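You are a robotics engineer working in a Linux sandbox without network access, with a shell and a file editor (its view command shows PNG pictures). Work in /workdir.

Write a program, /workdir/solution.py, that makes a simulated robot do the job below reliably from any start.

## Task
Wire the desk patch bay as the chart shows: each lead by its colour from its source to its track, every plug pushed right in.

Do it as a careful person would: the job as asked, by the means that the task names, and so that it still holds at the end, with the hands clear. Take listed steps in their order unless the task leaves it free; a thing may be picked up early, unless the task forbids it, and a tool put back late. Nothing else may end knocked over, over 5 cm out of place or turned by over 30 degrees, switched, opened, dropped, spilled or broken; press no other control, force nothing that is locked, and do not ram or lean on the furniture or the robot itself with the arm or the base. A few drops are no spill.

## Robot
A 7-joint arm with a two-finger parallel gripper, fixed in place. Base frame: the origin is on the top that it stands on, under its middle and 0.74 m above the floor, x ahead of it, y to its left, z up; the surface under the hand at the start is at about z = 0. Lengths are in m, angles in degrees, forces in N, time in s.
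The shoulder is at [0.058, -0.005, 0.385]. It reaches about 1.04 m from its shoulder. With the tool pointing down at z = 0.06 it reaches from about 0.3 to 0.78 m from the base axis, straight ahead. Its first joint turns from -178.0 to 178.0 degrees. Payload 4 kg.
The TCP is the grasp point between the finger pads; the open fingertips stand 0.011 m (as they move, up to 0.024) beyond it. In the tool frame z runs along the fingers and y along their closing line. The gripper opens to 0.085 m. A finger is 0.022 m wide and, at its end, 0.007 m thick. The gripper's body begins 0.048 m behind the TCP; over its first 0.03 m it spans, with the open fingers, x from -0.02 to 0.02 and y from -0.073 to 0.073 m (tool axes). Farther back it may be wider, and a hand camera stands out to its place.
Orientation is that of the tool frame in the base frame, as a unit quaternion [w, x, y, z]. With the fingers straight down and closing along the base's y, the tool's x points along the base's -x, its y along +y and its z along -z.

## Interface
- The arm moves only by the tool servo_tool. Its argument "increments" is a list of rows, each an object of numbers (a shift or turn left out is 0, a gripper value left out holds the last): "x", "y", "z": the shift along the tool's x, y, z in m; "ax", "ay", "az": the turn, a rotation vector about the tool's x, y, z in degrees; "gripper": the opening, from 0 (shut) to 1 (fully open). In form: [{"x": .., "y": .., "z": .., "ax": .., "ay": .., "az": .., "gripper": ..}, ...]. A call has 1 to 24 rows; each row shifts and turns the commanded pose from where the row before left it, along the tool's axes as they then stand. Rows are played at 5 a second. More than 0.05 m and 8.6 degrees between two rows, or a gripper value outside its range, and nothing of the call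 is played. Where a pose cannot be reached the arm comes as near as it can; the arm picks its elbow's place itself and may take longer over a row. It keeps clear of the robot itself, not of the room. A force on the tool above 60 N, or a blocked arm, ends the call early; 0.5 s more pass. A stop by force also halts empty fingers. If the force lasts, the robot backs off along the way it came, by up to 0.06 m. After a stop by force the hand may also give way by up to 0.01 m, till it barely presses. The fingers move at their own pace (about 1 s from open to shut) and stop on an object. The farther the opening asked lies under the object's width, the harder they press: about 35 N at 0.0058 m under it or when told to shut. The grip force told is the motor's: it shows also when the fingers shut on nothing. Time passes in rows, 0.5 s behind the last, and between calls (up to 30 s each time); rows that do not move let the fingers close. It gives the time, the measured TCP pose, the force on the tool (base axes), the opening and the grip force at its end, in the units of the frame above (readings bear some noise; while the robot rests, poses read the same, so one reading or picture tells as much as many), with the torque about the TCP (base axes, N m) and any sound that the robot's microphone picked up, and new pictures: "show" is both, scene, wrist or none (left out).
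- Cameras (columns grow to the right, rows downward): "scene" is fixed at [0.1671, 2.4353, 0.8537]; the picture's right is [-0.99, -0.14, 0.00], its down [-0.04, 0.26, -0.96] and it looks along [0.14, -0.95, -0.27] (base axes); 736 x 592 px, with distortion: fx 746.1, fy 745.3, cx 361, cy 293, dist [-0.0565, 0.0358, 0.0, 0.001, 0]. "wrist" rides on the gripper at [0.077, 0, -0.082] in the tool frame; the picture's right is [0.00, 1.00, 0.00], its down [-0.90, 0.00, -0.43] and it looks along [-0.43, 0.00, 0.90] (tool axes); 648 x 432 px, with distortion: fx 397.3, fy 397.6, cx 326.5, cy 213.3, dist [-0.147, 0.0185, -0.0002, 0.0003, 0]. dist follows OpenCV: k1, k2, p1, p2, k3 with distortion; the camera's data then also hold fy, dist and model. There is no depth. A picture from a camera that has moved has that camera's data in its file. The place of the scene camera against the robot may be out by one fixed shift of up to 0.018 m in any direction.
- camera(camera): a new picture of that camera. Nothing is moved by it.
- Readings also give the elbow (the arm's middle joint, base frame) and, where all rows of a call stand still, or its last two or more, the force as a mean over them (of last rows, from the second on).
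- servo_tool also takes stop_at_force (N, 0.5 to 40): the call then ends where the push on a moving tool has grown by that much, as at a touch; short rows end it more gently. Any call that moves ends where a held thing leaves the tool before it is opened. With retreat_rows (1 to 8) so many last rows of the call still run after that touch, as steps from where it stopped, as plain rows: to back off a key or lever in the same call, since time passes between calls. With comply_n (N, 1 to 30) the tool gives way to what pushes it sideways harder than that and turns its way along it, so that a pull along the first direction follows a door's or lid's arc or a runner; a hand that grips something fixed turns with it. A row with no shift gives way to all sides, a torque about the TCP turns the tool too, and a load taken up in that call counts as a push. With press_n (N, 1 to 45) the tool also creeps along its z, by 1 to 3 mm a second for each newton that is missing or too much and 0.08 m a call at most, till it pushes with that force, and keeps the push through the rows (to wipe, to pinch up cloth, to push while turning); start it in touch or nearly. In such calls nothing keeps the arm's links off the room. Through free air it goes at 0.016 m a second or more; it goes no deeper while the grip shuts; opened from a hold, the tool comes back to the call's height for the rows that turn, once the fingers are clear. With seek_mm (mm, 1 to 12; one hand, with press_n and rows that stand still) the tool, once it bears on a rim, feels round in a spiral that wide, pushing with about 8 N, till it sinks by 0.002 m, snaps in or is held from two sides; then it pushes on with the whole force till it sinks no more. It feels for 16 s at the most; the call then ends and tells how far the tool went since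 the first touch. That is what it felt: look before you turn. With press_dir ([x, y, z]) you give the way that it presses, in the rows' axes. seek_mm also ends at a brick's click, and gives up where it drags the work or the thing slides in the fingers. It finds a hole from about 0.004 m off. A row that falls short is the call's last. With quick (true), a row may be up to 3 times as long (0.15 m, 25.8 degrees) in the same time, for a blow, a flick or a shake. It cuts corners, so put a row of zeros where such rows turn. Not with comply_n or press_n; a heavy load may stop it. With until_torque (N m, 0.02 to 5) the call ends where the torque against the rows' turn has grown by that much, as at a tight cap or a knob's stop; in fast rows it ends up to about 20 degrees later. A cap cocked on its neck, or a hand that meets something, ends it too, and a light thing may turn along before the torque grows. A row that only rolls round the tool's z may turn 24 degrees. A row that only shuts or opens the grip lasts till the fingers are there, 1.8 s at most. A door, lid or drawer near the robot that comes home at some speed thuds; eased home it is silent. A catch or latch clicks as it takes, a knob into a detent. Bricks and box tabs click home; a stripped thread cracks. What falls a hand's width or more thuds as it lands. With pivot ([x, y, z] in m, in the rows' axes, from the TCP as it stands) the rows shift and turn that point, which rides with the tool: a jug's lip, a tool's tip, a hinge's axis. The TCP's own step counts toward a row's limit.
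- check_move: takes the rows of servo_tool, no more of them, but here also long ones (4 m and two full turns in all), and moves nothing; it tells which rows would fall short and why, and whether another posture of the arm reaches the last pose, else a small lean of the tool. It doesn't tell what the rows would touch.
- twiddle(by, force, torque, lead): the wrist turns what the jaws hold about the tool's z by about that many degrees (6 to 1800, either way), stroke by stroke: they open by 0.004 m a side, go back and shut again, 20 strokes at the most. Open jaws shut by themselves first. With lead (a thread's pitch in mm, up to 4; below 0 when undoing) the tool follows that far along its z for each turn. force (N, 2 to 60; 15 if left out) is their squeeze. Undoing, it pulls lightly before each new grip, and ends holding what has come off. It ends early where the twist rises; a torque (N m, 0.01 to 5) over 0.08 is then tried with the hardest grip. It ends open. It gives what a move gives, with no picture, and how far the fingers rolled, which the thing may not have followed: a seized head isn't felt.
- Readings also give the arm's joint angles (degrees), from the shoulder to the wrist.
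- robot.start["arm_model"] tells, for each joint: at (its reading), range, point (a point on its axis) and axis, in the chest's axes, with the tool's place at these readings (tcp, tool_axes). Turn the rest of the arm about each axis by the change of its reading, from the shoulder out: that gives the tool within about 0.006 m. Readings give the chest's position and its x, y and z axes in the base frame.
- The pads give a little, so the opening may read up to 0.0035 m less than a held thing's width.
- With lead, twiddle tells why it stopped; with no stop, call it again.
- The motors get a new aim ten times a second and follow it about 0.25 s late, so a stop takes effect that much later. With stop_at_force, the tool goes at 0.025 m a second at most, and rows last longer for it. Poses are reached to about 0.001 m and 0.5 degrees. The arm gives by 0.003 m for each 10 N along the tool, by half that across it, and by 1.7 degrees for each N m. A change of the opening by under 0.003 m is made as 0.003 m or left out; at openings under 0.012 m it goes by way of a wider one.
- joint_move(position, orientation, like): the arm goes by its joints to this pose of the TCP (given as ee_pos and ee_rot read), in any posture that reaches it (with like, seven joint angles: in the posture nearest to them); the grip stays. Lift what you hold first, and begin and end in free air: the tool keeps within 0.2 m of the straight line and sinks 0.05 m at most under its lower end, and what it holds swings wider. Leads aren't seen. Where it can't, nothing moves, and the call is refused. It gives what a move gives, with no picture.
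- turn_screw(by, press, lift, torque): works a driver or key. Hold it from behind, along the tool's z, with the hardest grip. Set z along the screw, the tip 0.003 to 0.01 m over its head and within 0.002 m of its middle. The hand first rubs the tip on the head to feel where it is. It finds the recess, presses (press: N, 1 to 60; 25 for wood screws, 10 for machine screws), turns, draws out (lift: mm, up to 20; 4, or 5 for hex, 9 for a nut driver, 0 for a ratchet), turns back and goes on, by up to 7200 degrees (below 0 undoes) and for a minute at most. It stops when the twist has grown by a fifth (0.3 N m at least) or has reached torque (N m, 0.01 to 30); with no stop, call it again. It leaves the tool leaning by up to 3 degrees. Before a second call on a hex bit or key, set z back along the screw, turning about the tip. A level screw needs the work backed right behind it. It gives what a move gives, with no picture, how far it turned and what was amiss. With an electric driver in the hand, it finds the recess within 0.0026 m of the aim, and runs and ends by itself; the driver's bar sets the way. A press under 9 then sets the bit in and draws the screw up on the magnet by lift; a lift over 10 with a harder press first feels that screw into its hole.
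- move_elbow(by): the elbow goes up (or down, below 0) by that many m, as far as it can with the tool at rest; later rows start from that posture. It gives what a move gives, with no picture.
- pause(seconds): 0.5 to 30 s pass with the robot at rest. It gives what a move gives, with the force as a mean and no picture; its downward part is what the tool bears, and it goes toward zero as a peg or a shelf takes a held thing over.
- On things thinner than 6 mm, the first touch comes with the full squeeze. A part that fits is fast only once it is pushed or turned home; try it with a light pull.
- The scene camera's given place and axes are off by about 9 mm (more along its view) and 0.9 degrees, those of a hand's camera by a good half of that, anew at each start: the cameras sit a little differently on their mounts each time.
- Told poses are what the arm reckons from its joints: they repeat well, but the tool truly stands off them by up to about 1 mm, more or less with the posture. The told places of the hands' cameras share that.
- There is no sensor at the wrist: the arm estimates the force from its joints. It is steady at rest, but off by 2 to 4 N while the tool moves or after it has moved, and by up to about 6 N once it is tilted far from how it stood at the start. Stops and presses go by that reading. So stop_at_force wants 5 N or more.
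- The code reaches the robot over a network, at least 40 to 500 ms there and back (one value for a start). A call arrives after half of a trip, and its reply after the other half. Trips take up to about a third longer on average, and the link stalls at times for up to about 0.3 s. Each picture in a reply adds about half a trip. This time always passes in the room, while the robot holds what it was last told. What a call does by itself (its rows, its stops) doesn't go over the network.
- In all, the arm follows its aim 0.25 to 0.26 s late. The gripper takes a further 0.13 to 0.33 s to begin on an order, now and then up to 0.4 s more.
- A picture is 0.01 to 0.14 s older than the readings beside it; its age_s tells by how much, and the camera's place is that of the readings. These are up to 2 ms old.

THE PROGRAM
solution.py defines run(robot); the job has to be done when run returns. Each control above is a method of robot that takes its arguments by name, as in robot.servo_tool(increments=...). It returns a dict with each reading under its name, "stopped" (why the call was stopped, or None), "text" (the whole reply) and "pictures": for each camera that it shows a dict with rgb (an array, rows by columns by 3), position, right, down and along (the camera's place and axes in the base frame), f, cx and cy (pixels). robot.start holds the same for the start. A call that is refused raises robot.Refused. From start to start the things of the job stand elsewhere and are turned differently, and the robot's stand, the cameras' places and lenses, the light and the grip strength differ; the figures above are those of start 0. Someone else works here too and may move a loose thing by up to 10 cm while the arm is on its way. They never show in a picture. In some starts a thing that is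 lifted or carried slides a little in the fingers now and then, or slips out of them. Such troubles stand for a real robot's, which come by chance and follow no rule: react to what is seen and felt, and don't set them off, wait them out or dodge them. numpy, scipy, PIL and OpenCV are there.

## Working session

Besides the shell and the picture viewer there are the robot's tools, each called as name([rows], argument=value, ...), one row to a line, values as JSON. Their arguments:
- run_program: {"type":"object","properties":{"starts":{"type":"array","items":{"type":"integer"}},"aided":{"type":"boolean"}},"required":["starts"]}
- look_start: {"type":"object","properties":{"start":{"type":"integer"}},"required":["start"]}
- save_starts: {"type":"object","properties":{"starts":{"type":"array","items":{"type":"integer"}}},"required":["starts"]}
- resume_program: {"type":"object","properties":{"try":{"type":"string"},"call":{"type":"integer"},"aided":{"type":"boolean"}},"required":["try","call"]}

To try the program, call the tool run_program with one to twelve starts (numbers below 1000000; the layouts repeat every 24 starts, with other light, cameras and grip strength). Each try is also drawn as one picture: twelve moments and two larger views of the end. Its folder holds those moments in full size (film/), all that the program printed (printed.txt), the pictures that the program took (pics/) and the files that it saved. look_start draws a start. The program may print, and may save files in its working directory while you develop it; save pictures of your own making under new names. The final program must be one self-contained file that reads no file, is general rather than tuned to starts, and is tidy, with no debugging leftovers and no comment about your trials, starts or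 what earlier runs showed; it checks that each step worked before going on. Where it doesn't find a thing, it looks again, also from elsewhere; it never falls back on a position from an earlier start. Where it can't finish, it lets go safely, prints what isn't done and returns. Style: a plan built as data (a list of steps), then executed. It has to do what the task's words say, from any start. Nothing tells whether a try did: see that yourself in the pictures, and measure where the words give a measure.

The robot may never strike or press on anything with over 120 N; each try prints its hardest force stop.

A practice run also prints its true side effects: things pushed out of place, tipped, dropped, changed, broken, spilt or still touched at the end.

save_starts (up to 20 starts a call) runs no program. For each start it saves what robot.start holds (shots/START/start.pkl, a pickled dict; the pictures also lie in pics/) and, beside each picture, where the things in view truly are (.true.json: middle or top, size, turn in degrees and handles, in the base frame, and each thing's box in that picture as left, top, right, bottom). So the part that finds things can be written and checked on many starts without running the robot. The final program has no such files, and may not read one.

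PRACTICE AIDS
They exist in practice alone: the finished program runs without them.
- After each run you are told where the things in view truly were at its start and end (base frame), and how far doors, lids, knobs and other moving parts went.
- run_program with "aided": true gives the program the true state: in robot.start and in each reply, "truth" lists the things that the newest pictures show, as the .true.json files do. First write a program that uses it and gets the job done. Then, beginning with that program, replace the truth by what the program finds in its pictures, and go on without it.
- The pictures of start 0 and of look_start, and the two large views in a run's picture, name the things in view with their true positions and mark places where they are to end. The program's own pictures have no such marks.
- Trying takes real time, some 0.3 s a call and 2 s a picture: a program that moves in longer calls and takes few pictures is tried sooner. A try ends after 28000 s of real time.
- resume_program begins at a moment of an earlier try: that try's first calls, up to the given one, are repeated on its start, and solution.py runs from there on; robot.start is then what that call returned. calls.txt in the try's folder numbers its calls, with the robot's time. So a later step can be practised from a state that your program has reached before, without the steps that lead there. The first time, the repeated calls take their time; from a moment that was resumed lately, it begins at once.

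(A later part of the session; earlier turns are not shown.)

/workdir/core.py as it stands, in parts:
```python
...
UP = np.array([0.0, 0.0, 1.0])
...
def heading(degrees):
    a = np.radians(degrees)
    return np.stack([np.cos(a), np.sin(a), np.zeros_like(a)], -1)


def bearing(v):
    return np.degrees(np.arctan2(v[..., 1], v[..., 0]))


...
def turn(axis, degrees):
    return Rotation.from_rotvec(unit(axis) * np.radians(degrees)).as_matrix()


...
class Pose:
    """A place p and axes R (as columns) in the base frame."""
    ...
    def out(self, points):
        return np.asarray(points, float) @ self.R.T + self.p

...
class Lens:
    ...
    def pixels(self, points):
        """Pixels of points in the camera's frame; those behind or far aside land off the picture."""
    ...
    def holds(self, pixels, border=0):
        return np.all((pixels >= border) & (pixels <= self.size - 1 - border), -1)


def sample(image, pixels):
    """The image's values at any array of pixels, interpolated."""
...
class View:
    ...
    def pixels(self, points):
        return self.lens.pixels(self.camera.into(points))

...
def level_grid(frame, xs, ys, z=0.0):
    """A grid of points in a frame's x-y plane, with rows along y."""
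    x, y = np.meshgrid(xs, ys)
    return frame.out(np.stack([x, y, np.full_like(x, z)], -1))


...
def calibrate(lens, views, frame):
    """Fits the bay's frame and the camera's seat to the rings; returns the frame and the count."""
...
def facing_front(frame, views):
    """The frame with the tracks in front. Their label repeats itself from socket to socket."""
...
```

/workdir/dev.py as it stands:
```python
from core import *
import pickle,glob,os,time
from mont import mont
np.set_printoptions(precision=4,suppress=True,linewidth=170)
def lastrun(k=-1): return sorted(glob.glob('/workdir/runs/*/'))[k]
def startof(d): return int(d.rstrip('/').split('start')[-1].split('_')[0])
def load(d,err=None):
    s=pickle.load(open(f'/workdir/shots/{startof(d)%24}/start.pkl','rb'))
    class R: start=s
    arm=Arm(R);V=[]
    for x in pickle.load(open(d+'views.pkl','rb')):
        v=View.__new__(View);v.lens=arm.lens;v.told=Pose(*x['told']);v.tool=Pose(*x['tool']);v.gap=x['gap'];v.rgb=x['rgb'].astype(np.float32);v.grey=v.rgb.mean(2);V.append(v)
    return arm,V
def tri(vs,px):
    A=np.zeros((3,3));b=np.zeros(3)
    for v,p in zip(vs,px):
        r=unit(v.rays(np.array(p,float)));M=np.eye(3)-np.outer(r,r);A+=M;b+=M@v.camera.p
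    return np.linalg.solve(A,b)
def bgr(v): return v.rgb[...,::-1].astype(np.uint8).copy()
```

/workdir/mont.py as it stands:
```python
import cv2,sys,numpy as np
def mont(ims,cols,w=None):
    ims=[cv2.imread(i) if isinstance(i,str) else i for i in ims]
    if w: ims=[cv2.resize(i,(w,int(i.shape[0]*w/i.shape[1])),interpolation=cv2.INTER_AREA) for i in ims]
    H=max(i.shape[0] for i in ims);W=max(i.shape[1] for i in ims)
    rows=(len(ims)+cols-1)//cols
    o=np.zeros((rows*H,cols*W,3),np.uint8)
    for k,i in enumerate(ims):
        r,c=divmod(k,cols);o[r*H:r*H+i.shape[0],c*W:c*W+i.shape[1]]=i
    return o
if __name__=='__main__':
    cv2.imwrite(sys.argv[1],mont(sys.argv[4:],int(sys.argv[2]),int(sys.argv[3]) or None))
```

run_program(starts=[2,4,7,8,11,23], aided=true)

```text
start 2: the program ran to its end; ended at 15 s after 10 calls; force stops 0; side effects: none; picture: runs/016_start2/film.png
truly, at the start (base frame, m): red patch lead middle [0.39, 0.154, 0.005]; red plug middle [0.272, 0.158, 0.006], turned -81.0 degrees; red plug middle [0.278, 0.119, 0.007], turned -81.0 degrees; yellow patch lead middle [0.688, -0.288, 0.003]; yellow plug middle [0.57, -0.287, 0.006], turned -80.0 degrees; yellow plug middle [0.578, -0.331, 0.006], turned -80.0 degrees; green patch lead middle [0.334, 0.239, 0.003]; green plug middle [0.216, 0.246, 0.006], turned -82.0 degrees; green plug middle [0.222, 0.202, 0.006], turned -82.0 degrees; blue patch lead middle [0.803, -0.395, 0.003]; blue plug middle [0.698, -0.45, 0.006], turned -52.0 degrees; blue plug middle [0.726, -0.485, 0.006], turned -52.0 degrees; white patch lead middle [0.802, -0.229, 0.004]; white plug middle [0.71, -0.301, 0.008], turned -39.0 degrees; white plug middle [0.74, -0.331, 0.006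], turned -42.0 degrees; orange patch lead middle [0.384, 0.116, 0.003]
truly, at the end (base frame, m): red patch lead middle [0.39, 0.154, 0.005]; red plug middle [0.272, 0.158, 0.006], turned -81.0 degrees; red plug middle [0.278, 0.119, 0.007], turned -81.0 degrees; yellow patch lead middle [0.688, -0.288, 0.003]; yellow plug middle [0.57, -0.287, 0.006], turned -80.0 degrees; yellow plug middle [0.578, -0.331, 0.006], turned -80.0 degrees; green patch lead middle [0.334, 0.239, 0.003]; green plug middle [0.216, 0.246, 0.006], turned -82.0 degrees; green plug middle [0.222, 0.202, 0.006], turned -82.0 degrees; blue patch lead middle [0.803, -0.395, 0.003]; blue plug middle [0.698, -0.45, 0.006], turned -52.0 degrees; blue plug middle [0.726, -0.485, 0.006], turned -52.0 degrees; white patch lead middle [0.802, -0.229, 0.004]; white plug middle [0.71, -0.301, 0.008], turned -39.0 degrees; white plug middle [0.74, -0.331, 0.006], turned -42.0 degrees; orange patch lead middle [0.384, 0.116, 0.003]

start 4: the program ran to its end; ended at 18 s after 11 calls; force stops 0; side effects: none; picture: runs/016_start4/film.png
truly, at the start (base frame, m): red patch lead middle [0.755, 0.265, 0.003]; red plug middle [0.718, 0.378, 0.006], turned -150.0 degrees; red plug middle [0.679, 0.356, 0.006], turned -151.0 degrees; yellow patch lead middle [0.349, 0.032, 0.025]; yellow plug middle [0.27, 0.112, 0.006], turned -124.0 degrees; yellow plug middle [0.246, 0.074, 0.007], turned -124.0 degrees; green patch lead middle [0.902, 0.33, 0.003]; green plug middle [0.831, 0.424, 0.006], turned -131.0 degrees; green plug middle [0.801, 0.391, 0.006], turned -131.0 degrees; blue plug middle [0.233, -0.284, 0.006], turned -120.0 degrees; white patch lead middle [0.424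, -0.178, 0.003]; white plug middle [0.317, -0.129, 0.006], turned -103.0 degrees; orange patch lead middle [0.513, 0.189, 0.024]; orange plug middle [0.552, 0.293, 0.007], turned -166.0 degrees; orange plug middle [0.508, 0.28, 0.007], turned -162.0 degrees
truly, at the end (base frame, m): red patch lead middle [0.755, 0.265, 0.003]; red plug middle [0.718, 0.378, 0.006], turned -150.0 degrees; red plug middle [0.679, 0.356, 0.006], turned -151.0 degrees; yellow patch lead middle [0.349, 0.032, 0.025]; yellow plug middle [0.27, 0.112, 0.006], turned -124.0 degrees; yellow plug middle [0.246, 0.074, 0.007], turned -124.0 degrees; green patch lead middle [0.902, 0.33, 0.003]; green plug middle [0.831, 0.424, 0.006], turned -131.0 degrees; green plug middle [0.801, 0.391, 0.006], turned -131.0 degrees; blue plug middle [0.233, -0.284, 0.006], turned -120.0 degrees; white patch lead middle [0.424, -0.178, 0.003]; white plug middle [0.317, -0.129, 0.006], turned -103.0 degrees; orange patch lead middle [0.513, 0.189, 0.024]; orange plug middle [0.552, 0.293, 0.007], turned -166.0 degrees; orange plug middle [0.508, 0.28, 0.007], turned -162.0 degrees

start 7: the program ran to its end; ended at 20 s after 12 calls; force stops 0; side effects: none; picture: runs/016_start7/film.png
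truly, at the start (base frame, m): red patch lead middle [0.625, 0.416, 0.003]; red plug middle [0.57, 0.52, 0.006], turned -141.0 degrees; red plug middle [0.535, 0.492, 0.006], turned -141.0 degrees; yellow patch lead middle [0.299, 0.085, 0.003]; yellow plug middle [0.22, 0.174, 0.006], turned -125.0 degrees; green patch lead middle [0.801, 0.389, 0.003]; green plug middle [0.754, 0.498, 0.006], turned -145.0 degrees; green plug middle [0.717, 0.472, 0.006], turned -145.0 degrees; white plug middle [0.277, -0.004, 0.007], turned -141.0 degrees; orange patch lead middle [0.645, 0.317, 0.003]; orange plug middle [0.581, 0.406, 0.006], turned -146.0 degrees; orange plug middle [0.544, 0.381, 0.006], turned -146.0 degrees
truly, at the end (base frame, m): red patch lead middle [0.625, 0.416, 0.003]; red plug middle [0.57, 0.52, 0.006], turned -141.0 degrees; red plug middle [0.535, 0.492, 0.006], turned -141.0 degrees; yellow patch lead middle [0.299, 0.085, 0.003]; yellow plug middle [0.22, 0.174, 0.006], turned -125.0 degrees; yellow plug middle [0.195, 0.137, 0.006], turned -125.0 degrees; green patch lead middle [0.801, 0.389, 0.003]; green plug middle [0.754, 0.498, 0.006], turned -145.0 degrees; green plug middle [0.717, 0.472, 0.006], turned -145.0 degrees; blue patch lead middle [0.267, -0.145, 0.005]; white patch lead middle [0.337, -0.109, 0.006]; white plug middle [0.277, -0.004, 0.007], turned -141.0 degrees; white plug middle [0.247, -0.037, 0.007], turned -140.0 degrees; orange patch lead middle [0.645, 0.317, 0.003]; orange plug middle [0.581, 0.406, 0.006], turned -146.0 degrees; orange plug middle [0.544, 0.381, 0.006], turned -146.0 degrees

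start 8: the program ran to its end; ended at 14 s after 10 calls; force stops 0; side effects: none; picture: runs/016_start8/film.png
truly, at the start (base frame, m): red patch lead middle [0.713, 0.306, 0.003]; yellow patch lead middle [0.434, -0.222, 0.003]; yellow plug middle [0.362, -0.129, 0.007], turned -131.0 degrees; yellow plug middle [0.333, -0.162, 0.006], turned -132.0 degrees; green patch lead middle [0.905, 0.274, 0.003]; white patch lead middle [0.283, -0.065, 0.003]; orange patch lead middle [0.568, 0.224, 0.003]
truly, at the end (base frame, m): red patch lead middle [0.713, 0.306, 0.003]; red plug middle [0.635, 0.395, 0.006], turned -128.0 degrees; red plug middle [0.608, 0.36, 0.006], turned -128.0 degrees; yellow patch lead middle [0.434, -0.222, 0.003]; yellow plug middle [0.362, -0.129, 0.007], turned -131.0 degrees; yellow plug middle [0.333, -0.162, 0.006], turned -132.0 degrees; green patch lead middle [0.905, 0.274, 0.003]; green plug middle [0.831, 0.366, 0.006], turned -129.0 degrees; green plug middle [0.802, 0.331, 0.006], turned -130.0 degrees; blue patch lead middle [0.231, -0.256, 0.003]; white patch lead middle [0.283, -0.065, 0.003]; white plug middle [0.19, 0.009, 0.006], turned -117.0 degrees; white plug middle [0.17, -0.031, 0.006], turned -117.0 degrees; orange patch lead middle [0.568, 0.224, 0.003]; orange plug middle [0.472, 0.281, 0.006], turned -121.0 degrees; orange plug middle [0.449, 0.243, 0.006], turned -121.0 degrees

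start 11: the program ran to its end; ended at 20 s after 11 calls; force stops 0; side effects: none; picture: runs/016_start11/film.png
truly, at the start (base frame, m): red patch lead middle [0.34, 0.501, 0.003]; red plug middle [0.225, 0.528, 0.006], turned -92.0 degrees; red plug middle [0.223, 0.483, 0.006], turned -92.0 degrees; yellow patch lead middle [0.463, -0.102, 0.003]; yellow plug middle [0.359, -0.046, 0.006], turned -108.0 degrees; yellow plug middle [0.346, -0.089, 0.006], turned -108.0 degrees; green patch lead middle [0.424, 0.626, 0.003]; green plug middle [0.31, 0.657, 0.006], turned -94.0 degrees; green plug middle [0.307, 0.613, 0.006], turned -94.0 degrees; blue patch lead middle [0.396, -0.279, 0.003]; blue plug middle [0.291, -0.226, 0.006], turned -106.0 degrees; blue plug middle [0.278, -0.269, 0.006], turned -106.0 degrees; white patch lead middle [0.301, -0.122, 0.003]; white plug middle [0.185, -0.096, 0.006], turned -89.0 degrees; white plug middle [0.186, -0.141, 0.006], turned -89.0 degrees; orange patch lead middle [0.225, 0.353, 0.003]
truly, at the end (base frame, m): red patch lead middle [0.34, 0.501, 0.003]; red plug middle [0.225, 0.528, 0.006], turned -92.0 degrees; red plug middle [0.223, 0.483, 0.006], turned -92.0 degrees; yellow patch lead middle [0.463, -0.102, 0.003]; yellow plug middle [0.359, -0.046, 0.006], turned -108.0 degrees; yellow plug middle [0.346, -0.089, 0.006], turned -108.0 degrees; green patch lead middle [0.424, 0.626, 0.003]; green plug middle [0.31, 0.657, 0.006], turned -94.0 degrees; green plug middle [0.307, 0.613, 0.006], turned -94.0 degrees; blue patch lead middle [0.396, -0.279, 0.003]; blue plug middle [0.291, -0.226, 0.006], turned -106.0 degrees; blue plug middle [0.278, -0.269, 0.006], turned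 -106.0 degrees; white patch lead middle [0.301, -0.122, 0.003]; white plug middle [0.185, -0.096, 0.006], turned -89.0 degrees; white plug middle [0.186, -0.141, 0.006], turned -89.0 degrees; orange patch lead middle [0.225, 0.353, 0.003]

start 23: the program ran to its end; ended at 16 s after 10 calls; force stops 0; side effects: none; picture: runs/016_start23/film.png
truly, at the start (base frame, m): red patch lead middle [0.737, 0.329, 0.003]; red plug middle [0.711, 0.445, 0.006], turned -156.0 degrees; red plug middle [0.67, 0.427, 0.006], turned -156.0 degrees; yellow patch lead middle [0.415, -0.021, 0.003]; yellow plug middle [0.351, 0.081, 0.006], turned -125.0 degrees; yellow plug middle [0.325, 0.044, 0.006], turned -125.0 degrees; green patch lead middle [0.824, 0.388, 0.003]; green plug middle [0.811, 0.506, 0.006], turned -162.0 degrees; green plug middle [0.768, 0.492, 0.006], turned -162.0 degrees; blue patch lead middle [0.298, -0.208, 0.004]; blue plug middle [0.235, -0.109, 0.008], turned -135.0 degrees; white patch lead middle [0.24, -0.086, 0.003]; white plug middle [0.243, 0.032, 0.006], turned -170.0 degrees; orange patch lead middle [0.509, 0.184, 0.024]; orange plug middle [0.556, 0.285, 0.007], turned -168.0 degrees; orange plug middle [0.512, 0.274, 0.007], turned -165.0 degrees
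truly, at the end (base frame, m): red patch lead middle [0.737, 0.329, 0.003]; red plug middle [0.711, 0.445, 0.006], turned -156.0 degrees; red plug middle [0.67, 0.427, 0.006], turned -156.0 degrees; yellow patch lead middle [0.415, -0.021, 0.003]; yellow plug middle [0.351, 0.081, 0.006], turned -125.0 degrees; yellow plug middle [0.325, 0.044, 0.006], turned -125.0 degrees; green patch lead middle [0.824, 0.388, 0.003]; green plug middle [0.811, 0.506, 0.006], turned -162.0 degrees; green plug middle [0.768, 0.492, 0.006], turned -162.0 degrees; blue patch lead middle [0.298, -0.208, 0.004]; blue plug middle [0.235, -0.109, 0.008], turned -135.0 degrees; white patch lead middle [0.24, -0.086, 0.003]; white plug middle [0.243, 0.032, 0.006], turned -170.0 degrees; white plug middle [0.199, 0.025, 0.006], turned -170.0 degrees; orange patch lead middle [0.509, 0.184, 0.024]; orange plug middle [0.556, 0.285, 0.007], turned -168.0 degrees
```

```bash
cd /workdir; ls -d runs/*/ | tail -6; cat $(ls -d runs/*/log.txt | tail -6)
```

```text
runs/016_start11/
runs/016_start2/
runs/016_start23/
runs/016_start4/
runs/016_start7/
runs/016_start8/
survey 13.23316508273648 -45 True [-30.1 -13.4   6.5 106.6   2.6  55.9  -2.3] None
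survey 13.23316508273648 0 True [ -9.4 -13.4 -11.3 106.5  -5.6  55.6   6. ] [0.2984 0.1739 0.045 ]
survey 13.23316508273648 45 True [  9.4 -15.3 -28.6 105.8 -16.2  58.1  17.3] [0.3068 0.1648 0.045 ]
survey -24.447842798563663 -45 True [-14.1 -17.5  30.1 107.6  17.   57.5 -17.2] None
survey -24.447842798563663 0 True [  5.3 -13.8  12.8 106.9   6.5  56.   -6.5] [ 0.5169 -0.0748  0.045 ]
survey -24.447842798563663 45 True [ 24.1 -13.5  -6.1 106.9  -2.8  55.3   3. ] [ 0.5135 -0.076   0.045 ]
survey -7.172502776176218 -45 True [  1.8 -18.9  34.2 107.6  21.   58.9 -20.9] None
survey -7.172502776176218 0 True [ 22.2 -15.1  18.7 107.6   9.6  55.8  -9.3] [0.5588 0.1181 0.045 ]
survey -7.172502776176218 45 True [ 42.2 -13.2   0.9 106.6   0.4  55.9   0. ] [0.557  0.1225 0.045 ]
survey 63.1661032928355 -45 True [ 14.8 -15.4  20.1 107.6  10.9  56.1 -11.1] [0.5248 0.0815 0.045 ]
survey 63.1661032928355 0 True [ 35.3 -13.6   3.4 106.8   0.8  55.8  -0.7] [0.5274 0.0839 0.045 ]
survey 63.1661032928355 45 True [ 55.5 -13.6 -14.7 106.5  -7.6  56.1   8.4] None
survey -0.9238636644386768 -45 True [-109.9  -20.2  -40.7  105.9  -27.5   62.    29.2] None
survey -0.9238636644386768 0 True [-86.8 -29.1 -46.  106.1 -42.1  71.8  44.7] [0.492  0.1991 0.045 ]
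survey -0.9238636644386768 45 True [-82.  -53.8 -35.4 105.9 -65.7 112.6  72.6] [0.4866 0.1952 0.045 ]
survey -35.25276087209003 -45 True [-20.3 -17.4  29.2 107.7  17.1  57.6 -17.3] None
survey -35.25276087209003 0 True [ -0.5 -14.1  12.5 107.1   6.1  55.9  -6.1] [0.4979 0.0426 0.045 ]
survey -35.25276087209003 45 True [ 18.6 -13.2  -6.  106.5  -3.2  55.8   3.5] [0.4991 0.0528 0.045 ]
```

```bash
cd /workdir && python3 mont.py v/m1.png 3 560 $(ls runs/014_start1/pics/*wrist.png | tail -6); python3 - <<'E'
from dev import *
ims=[]
for s in (2,4,7,8,11,23):
    arm,V=load(f'/workdir/runs/016_start{s}/')
    ims+= [bgr(v) for v in V]
cv2.imwrite('v/m2.png',mont(ims,3,560))
E
```

```text
(no output)
```

View /workdir/v/m1.png

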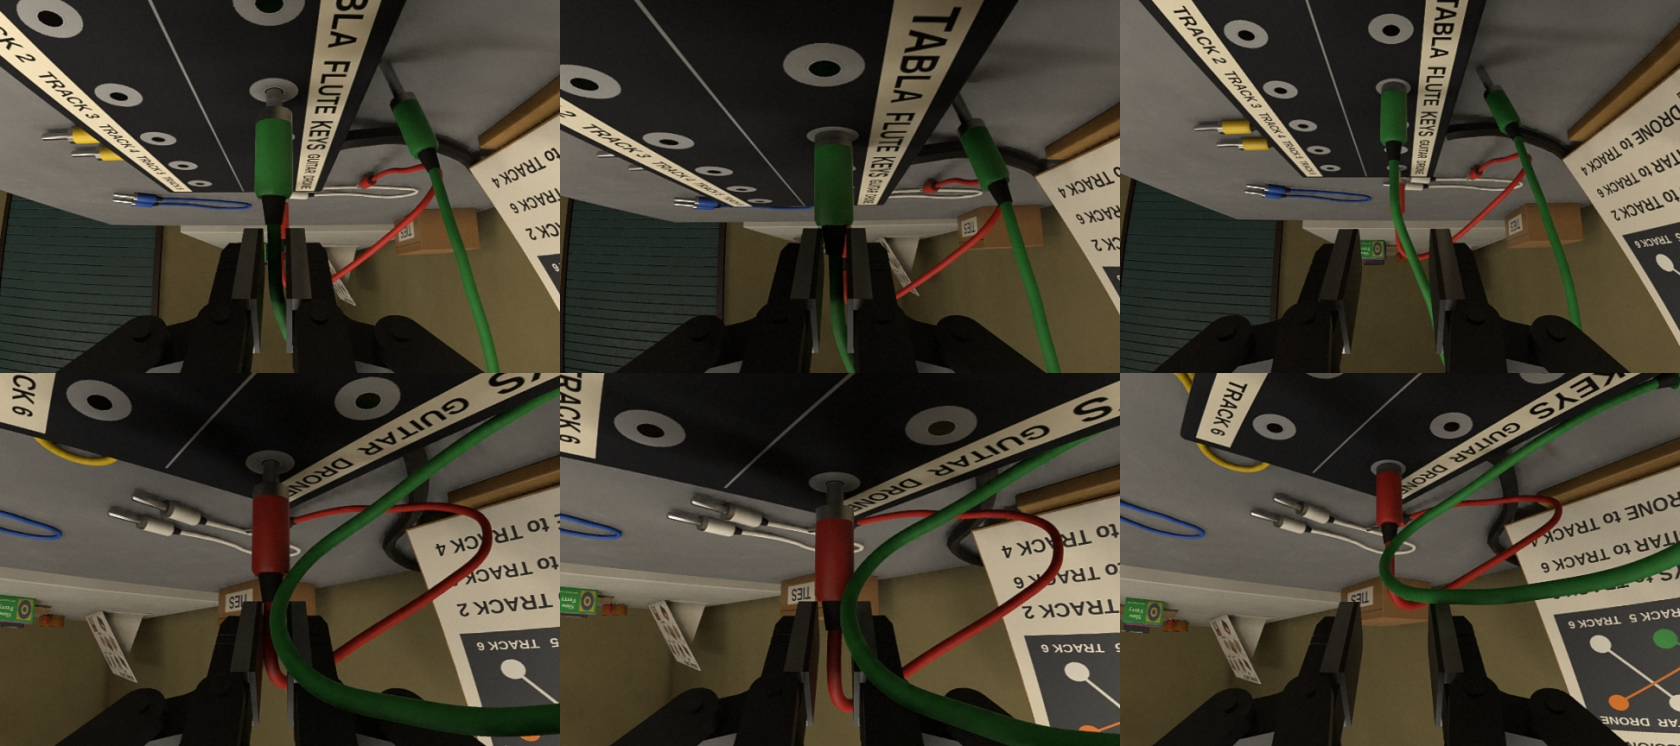

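View /workdir/v/m2.png

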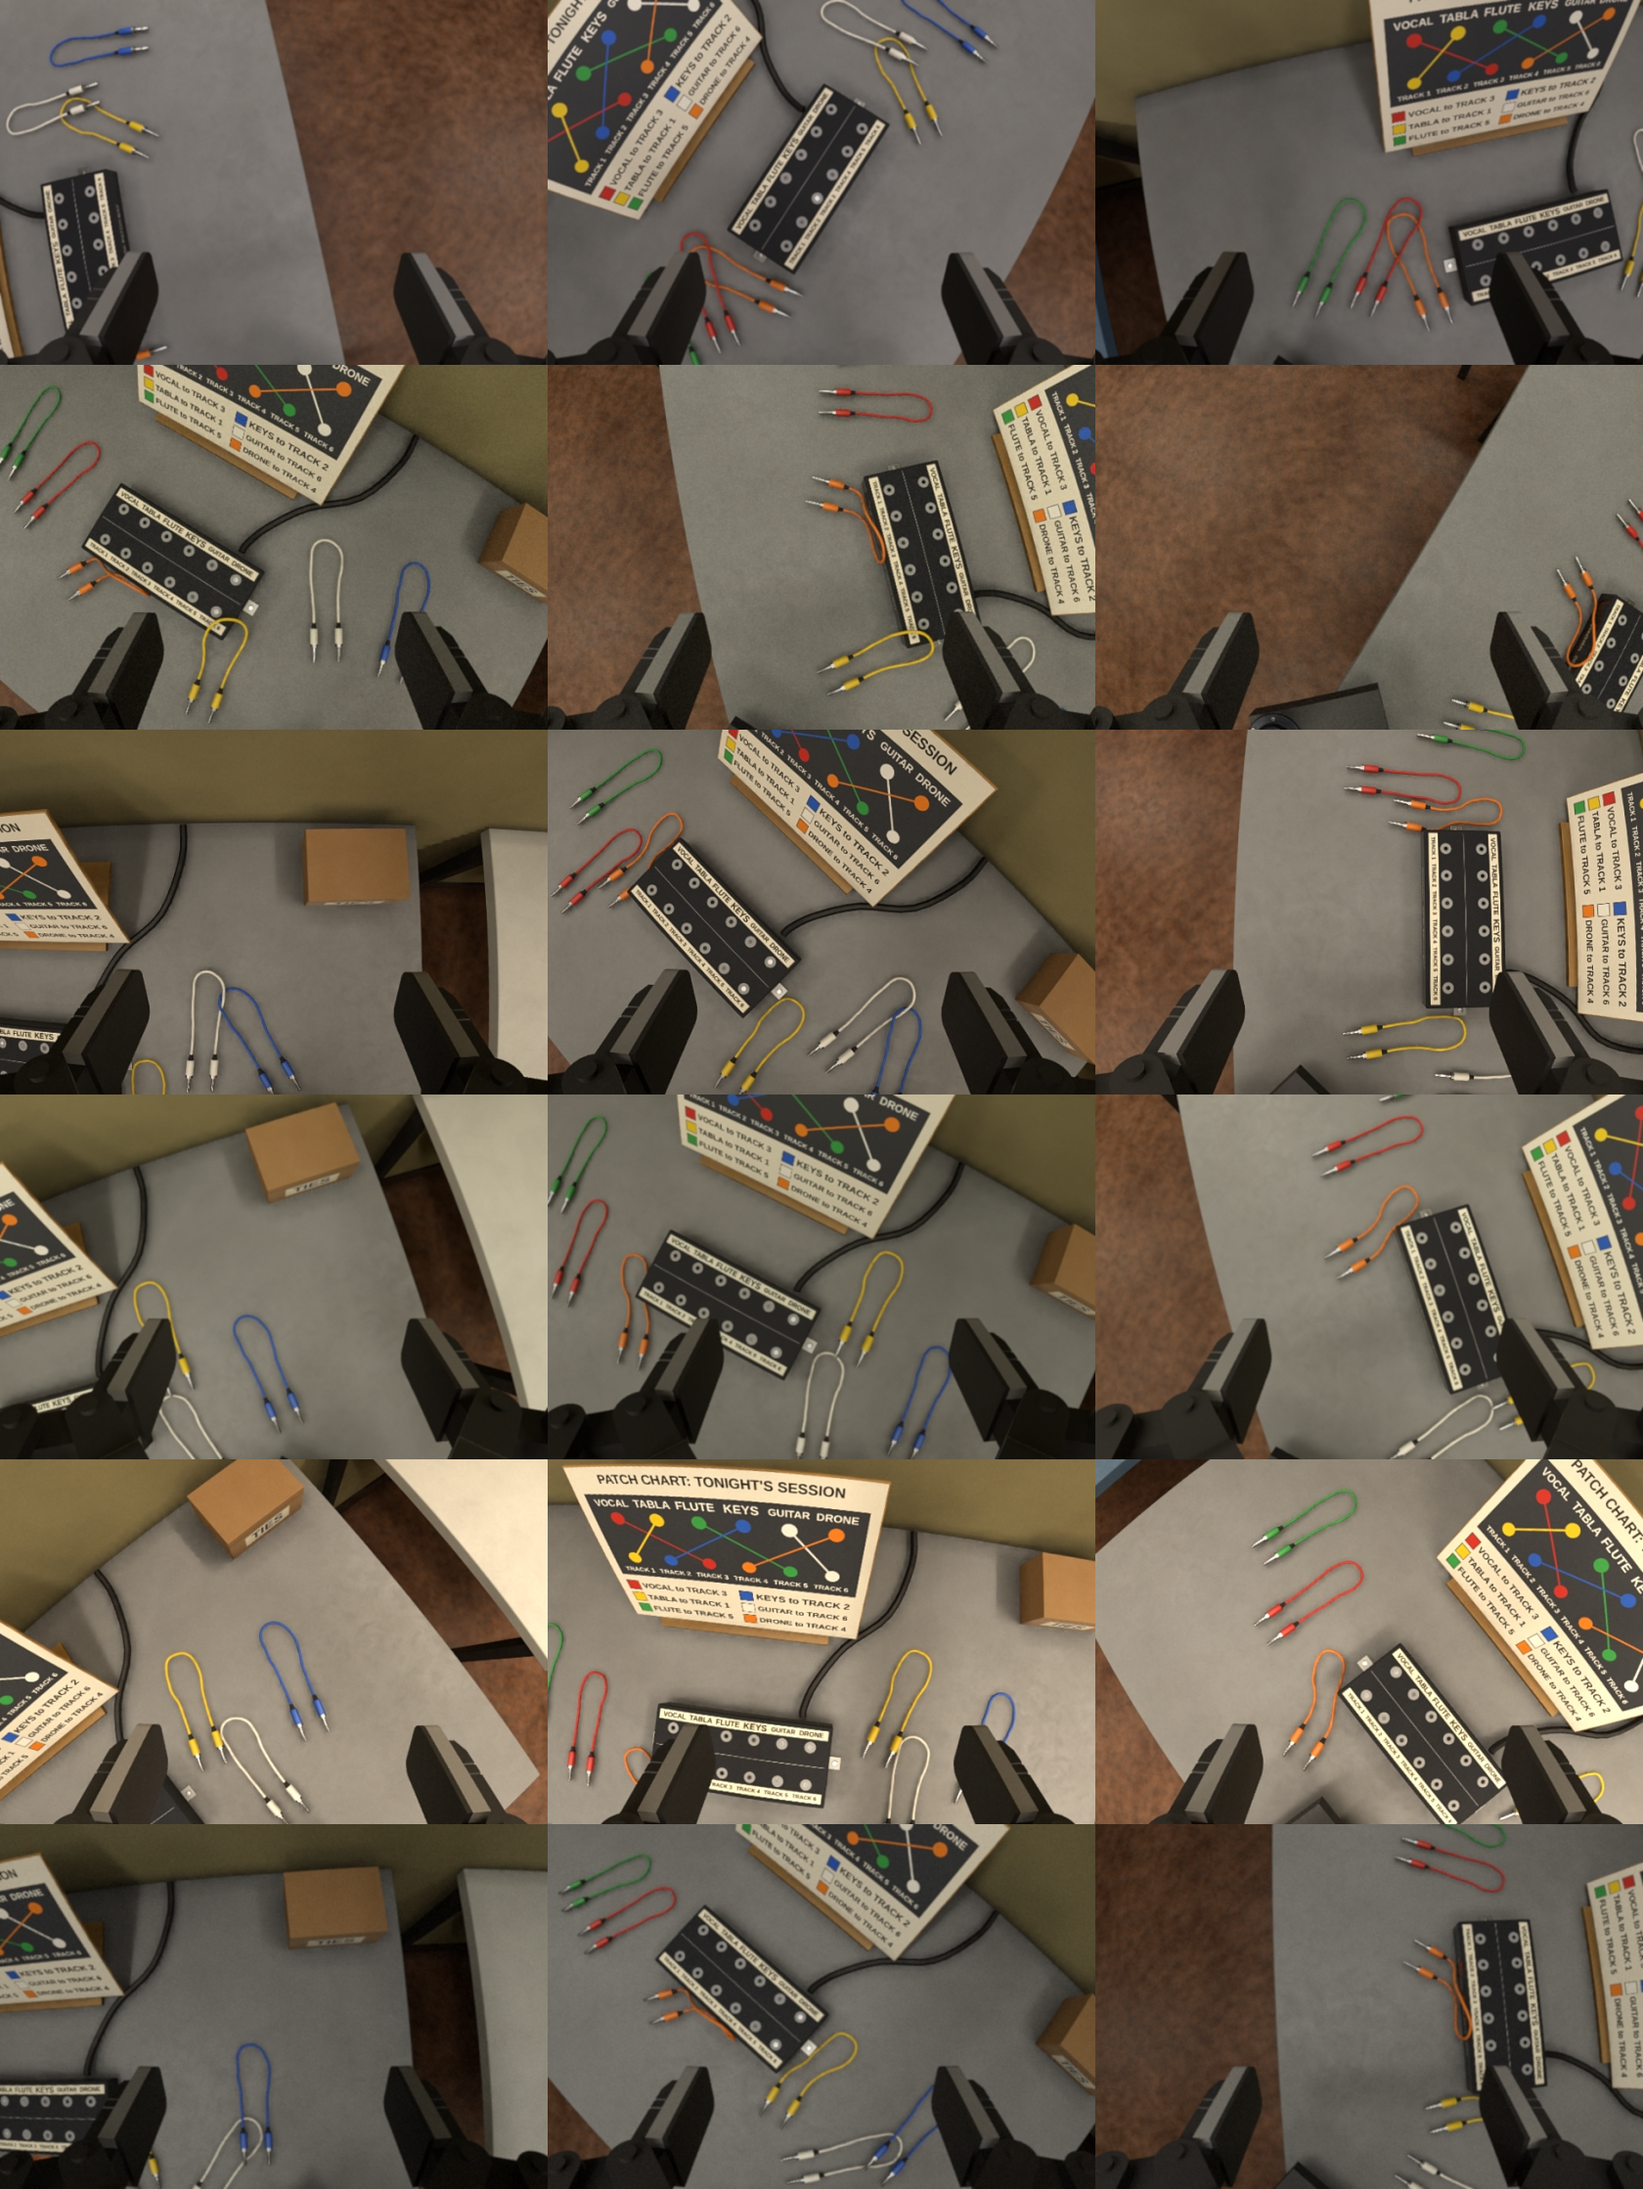

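```bash
cd /workdir && ls runs/016_start2/pics; python3 - <<'E'
from dev import *
import json
for s in (2,4,7,8,11,23):
    d=f'/workdir/runs/016_start{s}/'
    arm,V=load(d)
    fr=[f for f in map(find_bay,V) if f][0]
    fr,n=calibrate(arm.lens,V,fr);fr=facing_front(fr,V)
    T=[t for t in json.load(open(f'shots/{s}/pics/000_scene.true.json'))['things']+json.load(open(f'shots/{s}/pics/000_wrist.true.json'))['things'] if 'plug' in t['name']]
    g=level_grid(fr,np.arange(-.3,.3,.01),np.arange(-.25,-.12,.01),-.045)
    tab=[np.median(sample(v.rgb,v.pixels(g))[arm.lens.holds(v.pixels(g))],0) for v in V if arm.lens.holds(v.pixels(g)).sum()>100]
    print(s,fr.p,round(bearing(fr.R[:,0])),n,arm.lens.error.p,np.round(tab))
    tab=np.median(tab,0);out={}
    for t in T:
        c=np.array(t['centre'])-heading(np.float64(t['yaw']-90))*.012
        for v in V:
            p=v.pixels(c)
            if arm.lens.holds(p,5) and p[1]<280:
                x=sample(v.rgb,p[None])[0]/tab
                h=cv2.cvtColor(x[None,None].astype(np.float32),cv2.COLOR_RGB2HSV)[0,0]
                out.setdefault(t['name'],[]).append(h)
    print('   ',{k[:-5]:np.round(np.median(x,0),2).tolist() for k,x in out.items()})
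E
```

```text
000_scene.json
000_scene.png
000_wrist.json
000_wrist.png
005_wrist.json
005_wrist.png
008_wrist.json
008_wrist.png
012_wrist.json
012_wrist.png
2 [ 0.5168 -0.079   0.045 ] -45 30 [ 0.0004 -0.002   0.0026] [[114. 109. 105.]
 [115. 109. 105.]
 [107. 102.  98.]]
    {'yellow': [48.599998474121094, 0.7799999713897705, 1.7100000381469727], 'blue': [223.27000427246094, 0.6800000071525574, 1.2699999809265137], 'white': [44.220001220703125, 0.07000000029802322, 1.7200000286102295]}
4 [0.5232 0.0851 0.045 ] -135 30 [-0.0013 -0.0011  0.0006] [[119. 114. 101.]
 [121. 116. 103.]
 [125. 120. 106.]]
    {'red': [2.4800000190734863, 0.6299999952316284, 1.4500000476837158], 'green': [123.66000366210938, 0.5099999904632568, 0.9300000071525574], 'orange': [24.549999237060547, 0.6899999976158142, 1.809999942779541]}
7 [0.4875 0.1898 0.0451] -135 26 [0.0035 0.0017 0.0069] [[118. 110.  98.]
 [134. 125. 112.]]
    {'red': [2.5899999141693115, 0.5899999737739563, 1.4900000095367432], 'green': [126.86000061035156, 0.4300000071525574, 1.1399999856948853], 'orange': [24.5, 0.6600000262260437, 1.7599999904632568]}
8 [0.4876 0.048  0.045 ] -135 23 [-0.0039  0.0058 -0.0032] [[112. 107.  95.]
 [129. 124. 110.]]
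    {}
11 [0.3117 0.1774 0.045 ] -90 21 [-0.0006 -0.0052  0.0048] [[104.  93.  77.]
 [160. 147. 129.]]
    {'red': [1.7200000286102295, 0.5799999833106995, 1.9199999570846558], 'green': [128.42999267578125, 0.4699999988079071, 1.5299999713897705]}
23 [0.5589 0.121  0.0449] -135 32 [-0.0001 -0.0028 -0.0081] [[ 18.  16.  12.]
 [114. 110. 103.]
 [109. 106.  98.]]
    {'red': [2.799999952316284, 0.6100000143051147, 1.4500000476837158], 'green': [125.4000015258789, 0.4300000071525574, 1.190000057220459], 'orange': [24.459999084472656, 0.6800000071525574, 1.7599999904632568]}
```

```bash
cd /workdir && cat > t4.py <<'E'
from dev import *
def spots(view):
    value=cv2.GaussianBlur(view.rgb.max(2),(0,0),.8)
    op=lambda n: cv2.morphologyEx(value,cv2.MORPH_OPEN,cv2.getStructuringElement(cv2.MORPH_ELLIPSE,(n,n)))
    m=(op(9)>1.5*op(35)+5).astype(np.uint8)
    n,l,st,c=cv2.connectedComponentsWithStats(m)
    return c[1:][st[1:,4]<900]
for s,k in ((11,1),(2,2)):
    arm,V=load(f'/workdir/runs/016_start{s}/')
    fr=[f for f in map(find_bay,V) if f][0]
    fr,n=calibrate(arm.lens,V,fr);fr=facing_front(fr,V)
    v=V[k];c=spots(v)
    sc=648/553.3
    if s==11: px=np.array([(641,1575),(679,1577),(716,1581),(757,1584),(798,1589),(841,1593),(624,1534),(663,1536),(706,1539),(751,1543),(798,1547),(845,1551)])-[553.3,1474.7]
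    else: px=np.array([(1429,84),(1469,77),(1506,70),(1545,64),(1578,58),(1609,52),(1428,41),(1473,33),(1514,27),(1554,20),(1590,14),(1624,9)])-[1106.7,0]
    px=px*sc;j=np.linalg.norm(px[:,None]-c,axis=2);print(len(c),j.min(1).round(1));px=c[j.argmin(1)]
    M=np.array([((i-2.5)*.062,(r-.5)*.073,0) for r in (0,1) for i in range(6)])
    def f(x):
        P=fr@Pose(x[:3],turn(UP,x[3])@turn([1,0,0],x[4]))
        return (v.pixels(P.out(M))-px).ravel()
    r=least_squares(f,[0,.3,.12,0,60]);print(r.x,np.abs(r.fun).max())
E
python3 t4.py
```

```text
58 [2.1 1.8 1.3 0.6 1.1 1.  0.1 0.2 0.7 1.4 1.1 0.6]
[-0.0307  0.3175  0.1252 -0.0205 60.2063] 0.3291286938291478
66 [0.4 0.9 0.7 2.3 0.9 1.8 0.6 0.6 1.7 1.9 4.1 5.7]
[-0.0286  0.3174  0.1257  0.0131 60.5595] 0.30898473079116684
```

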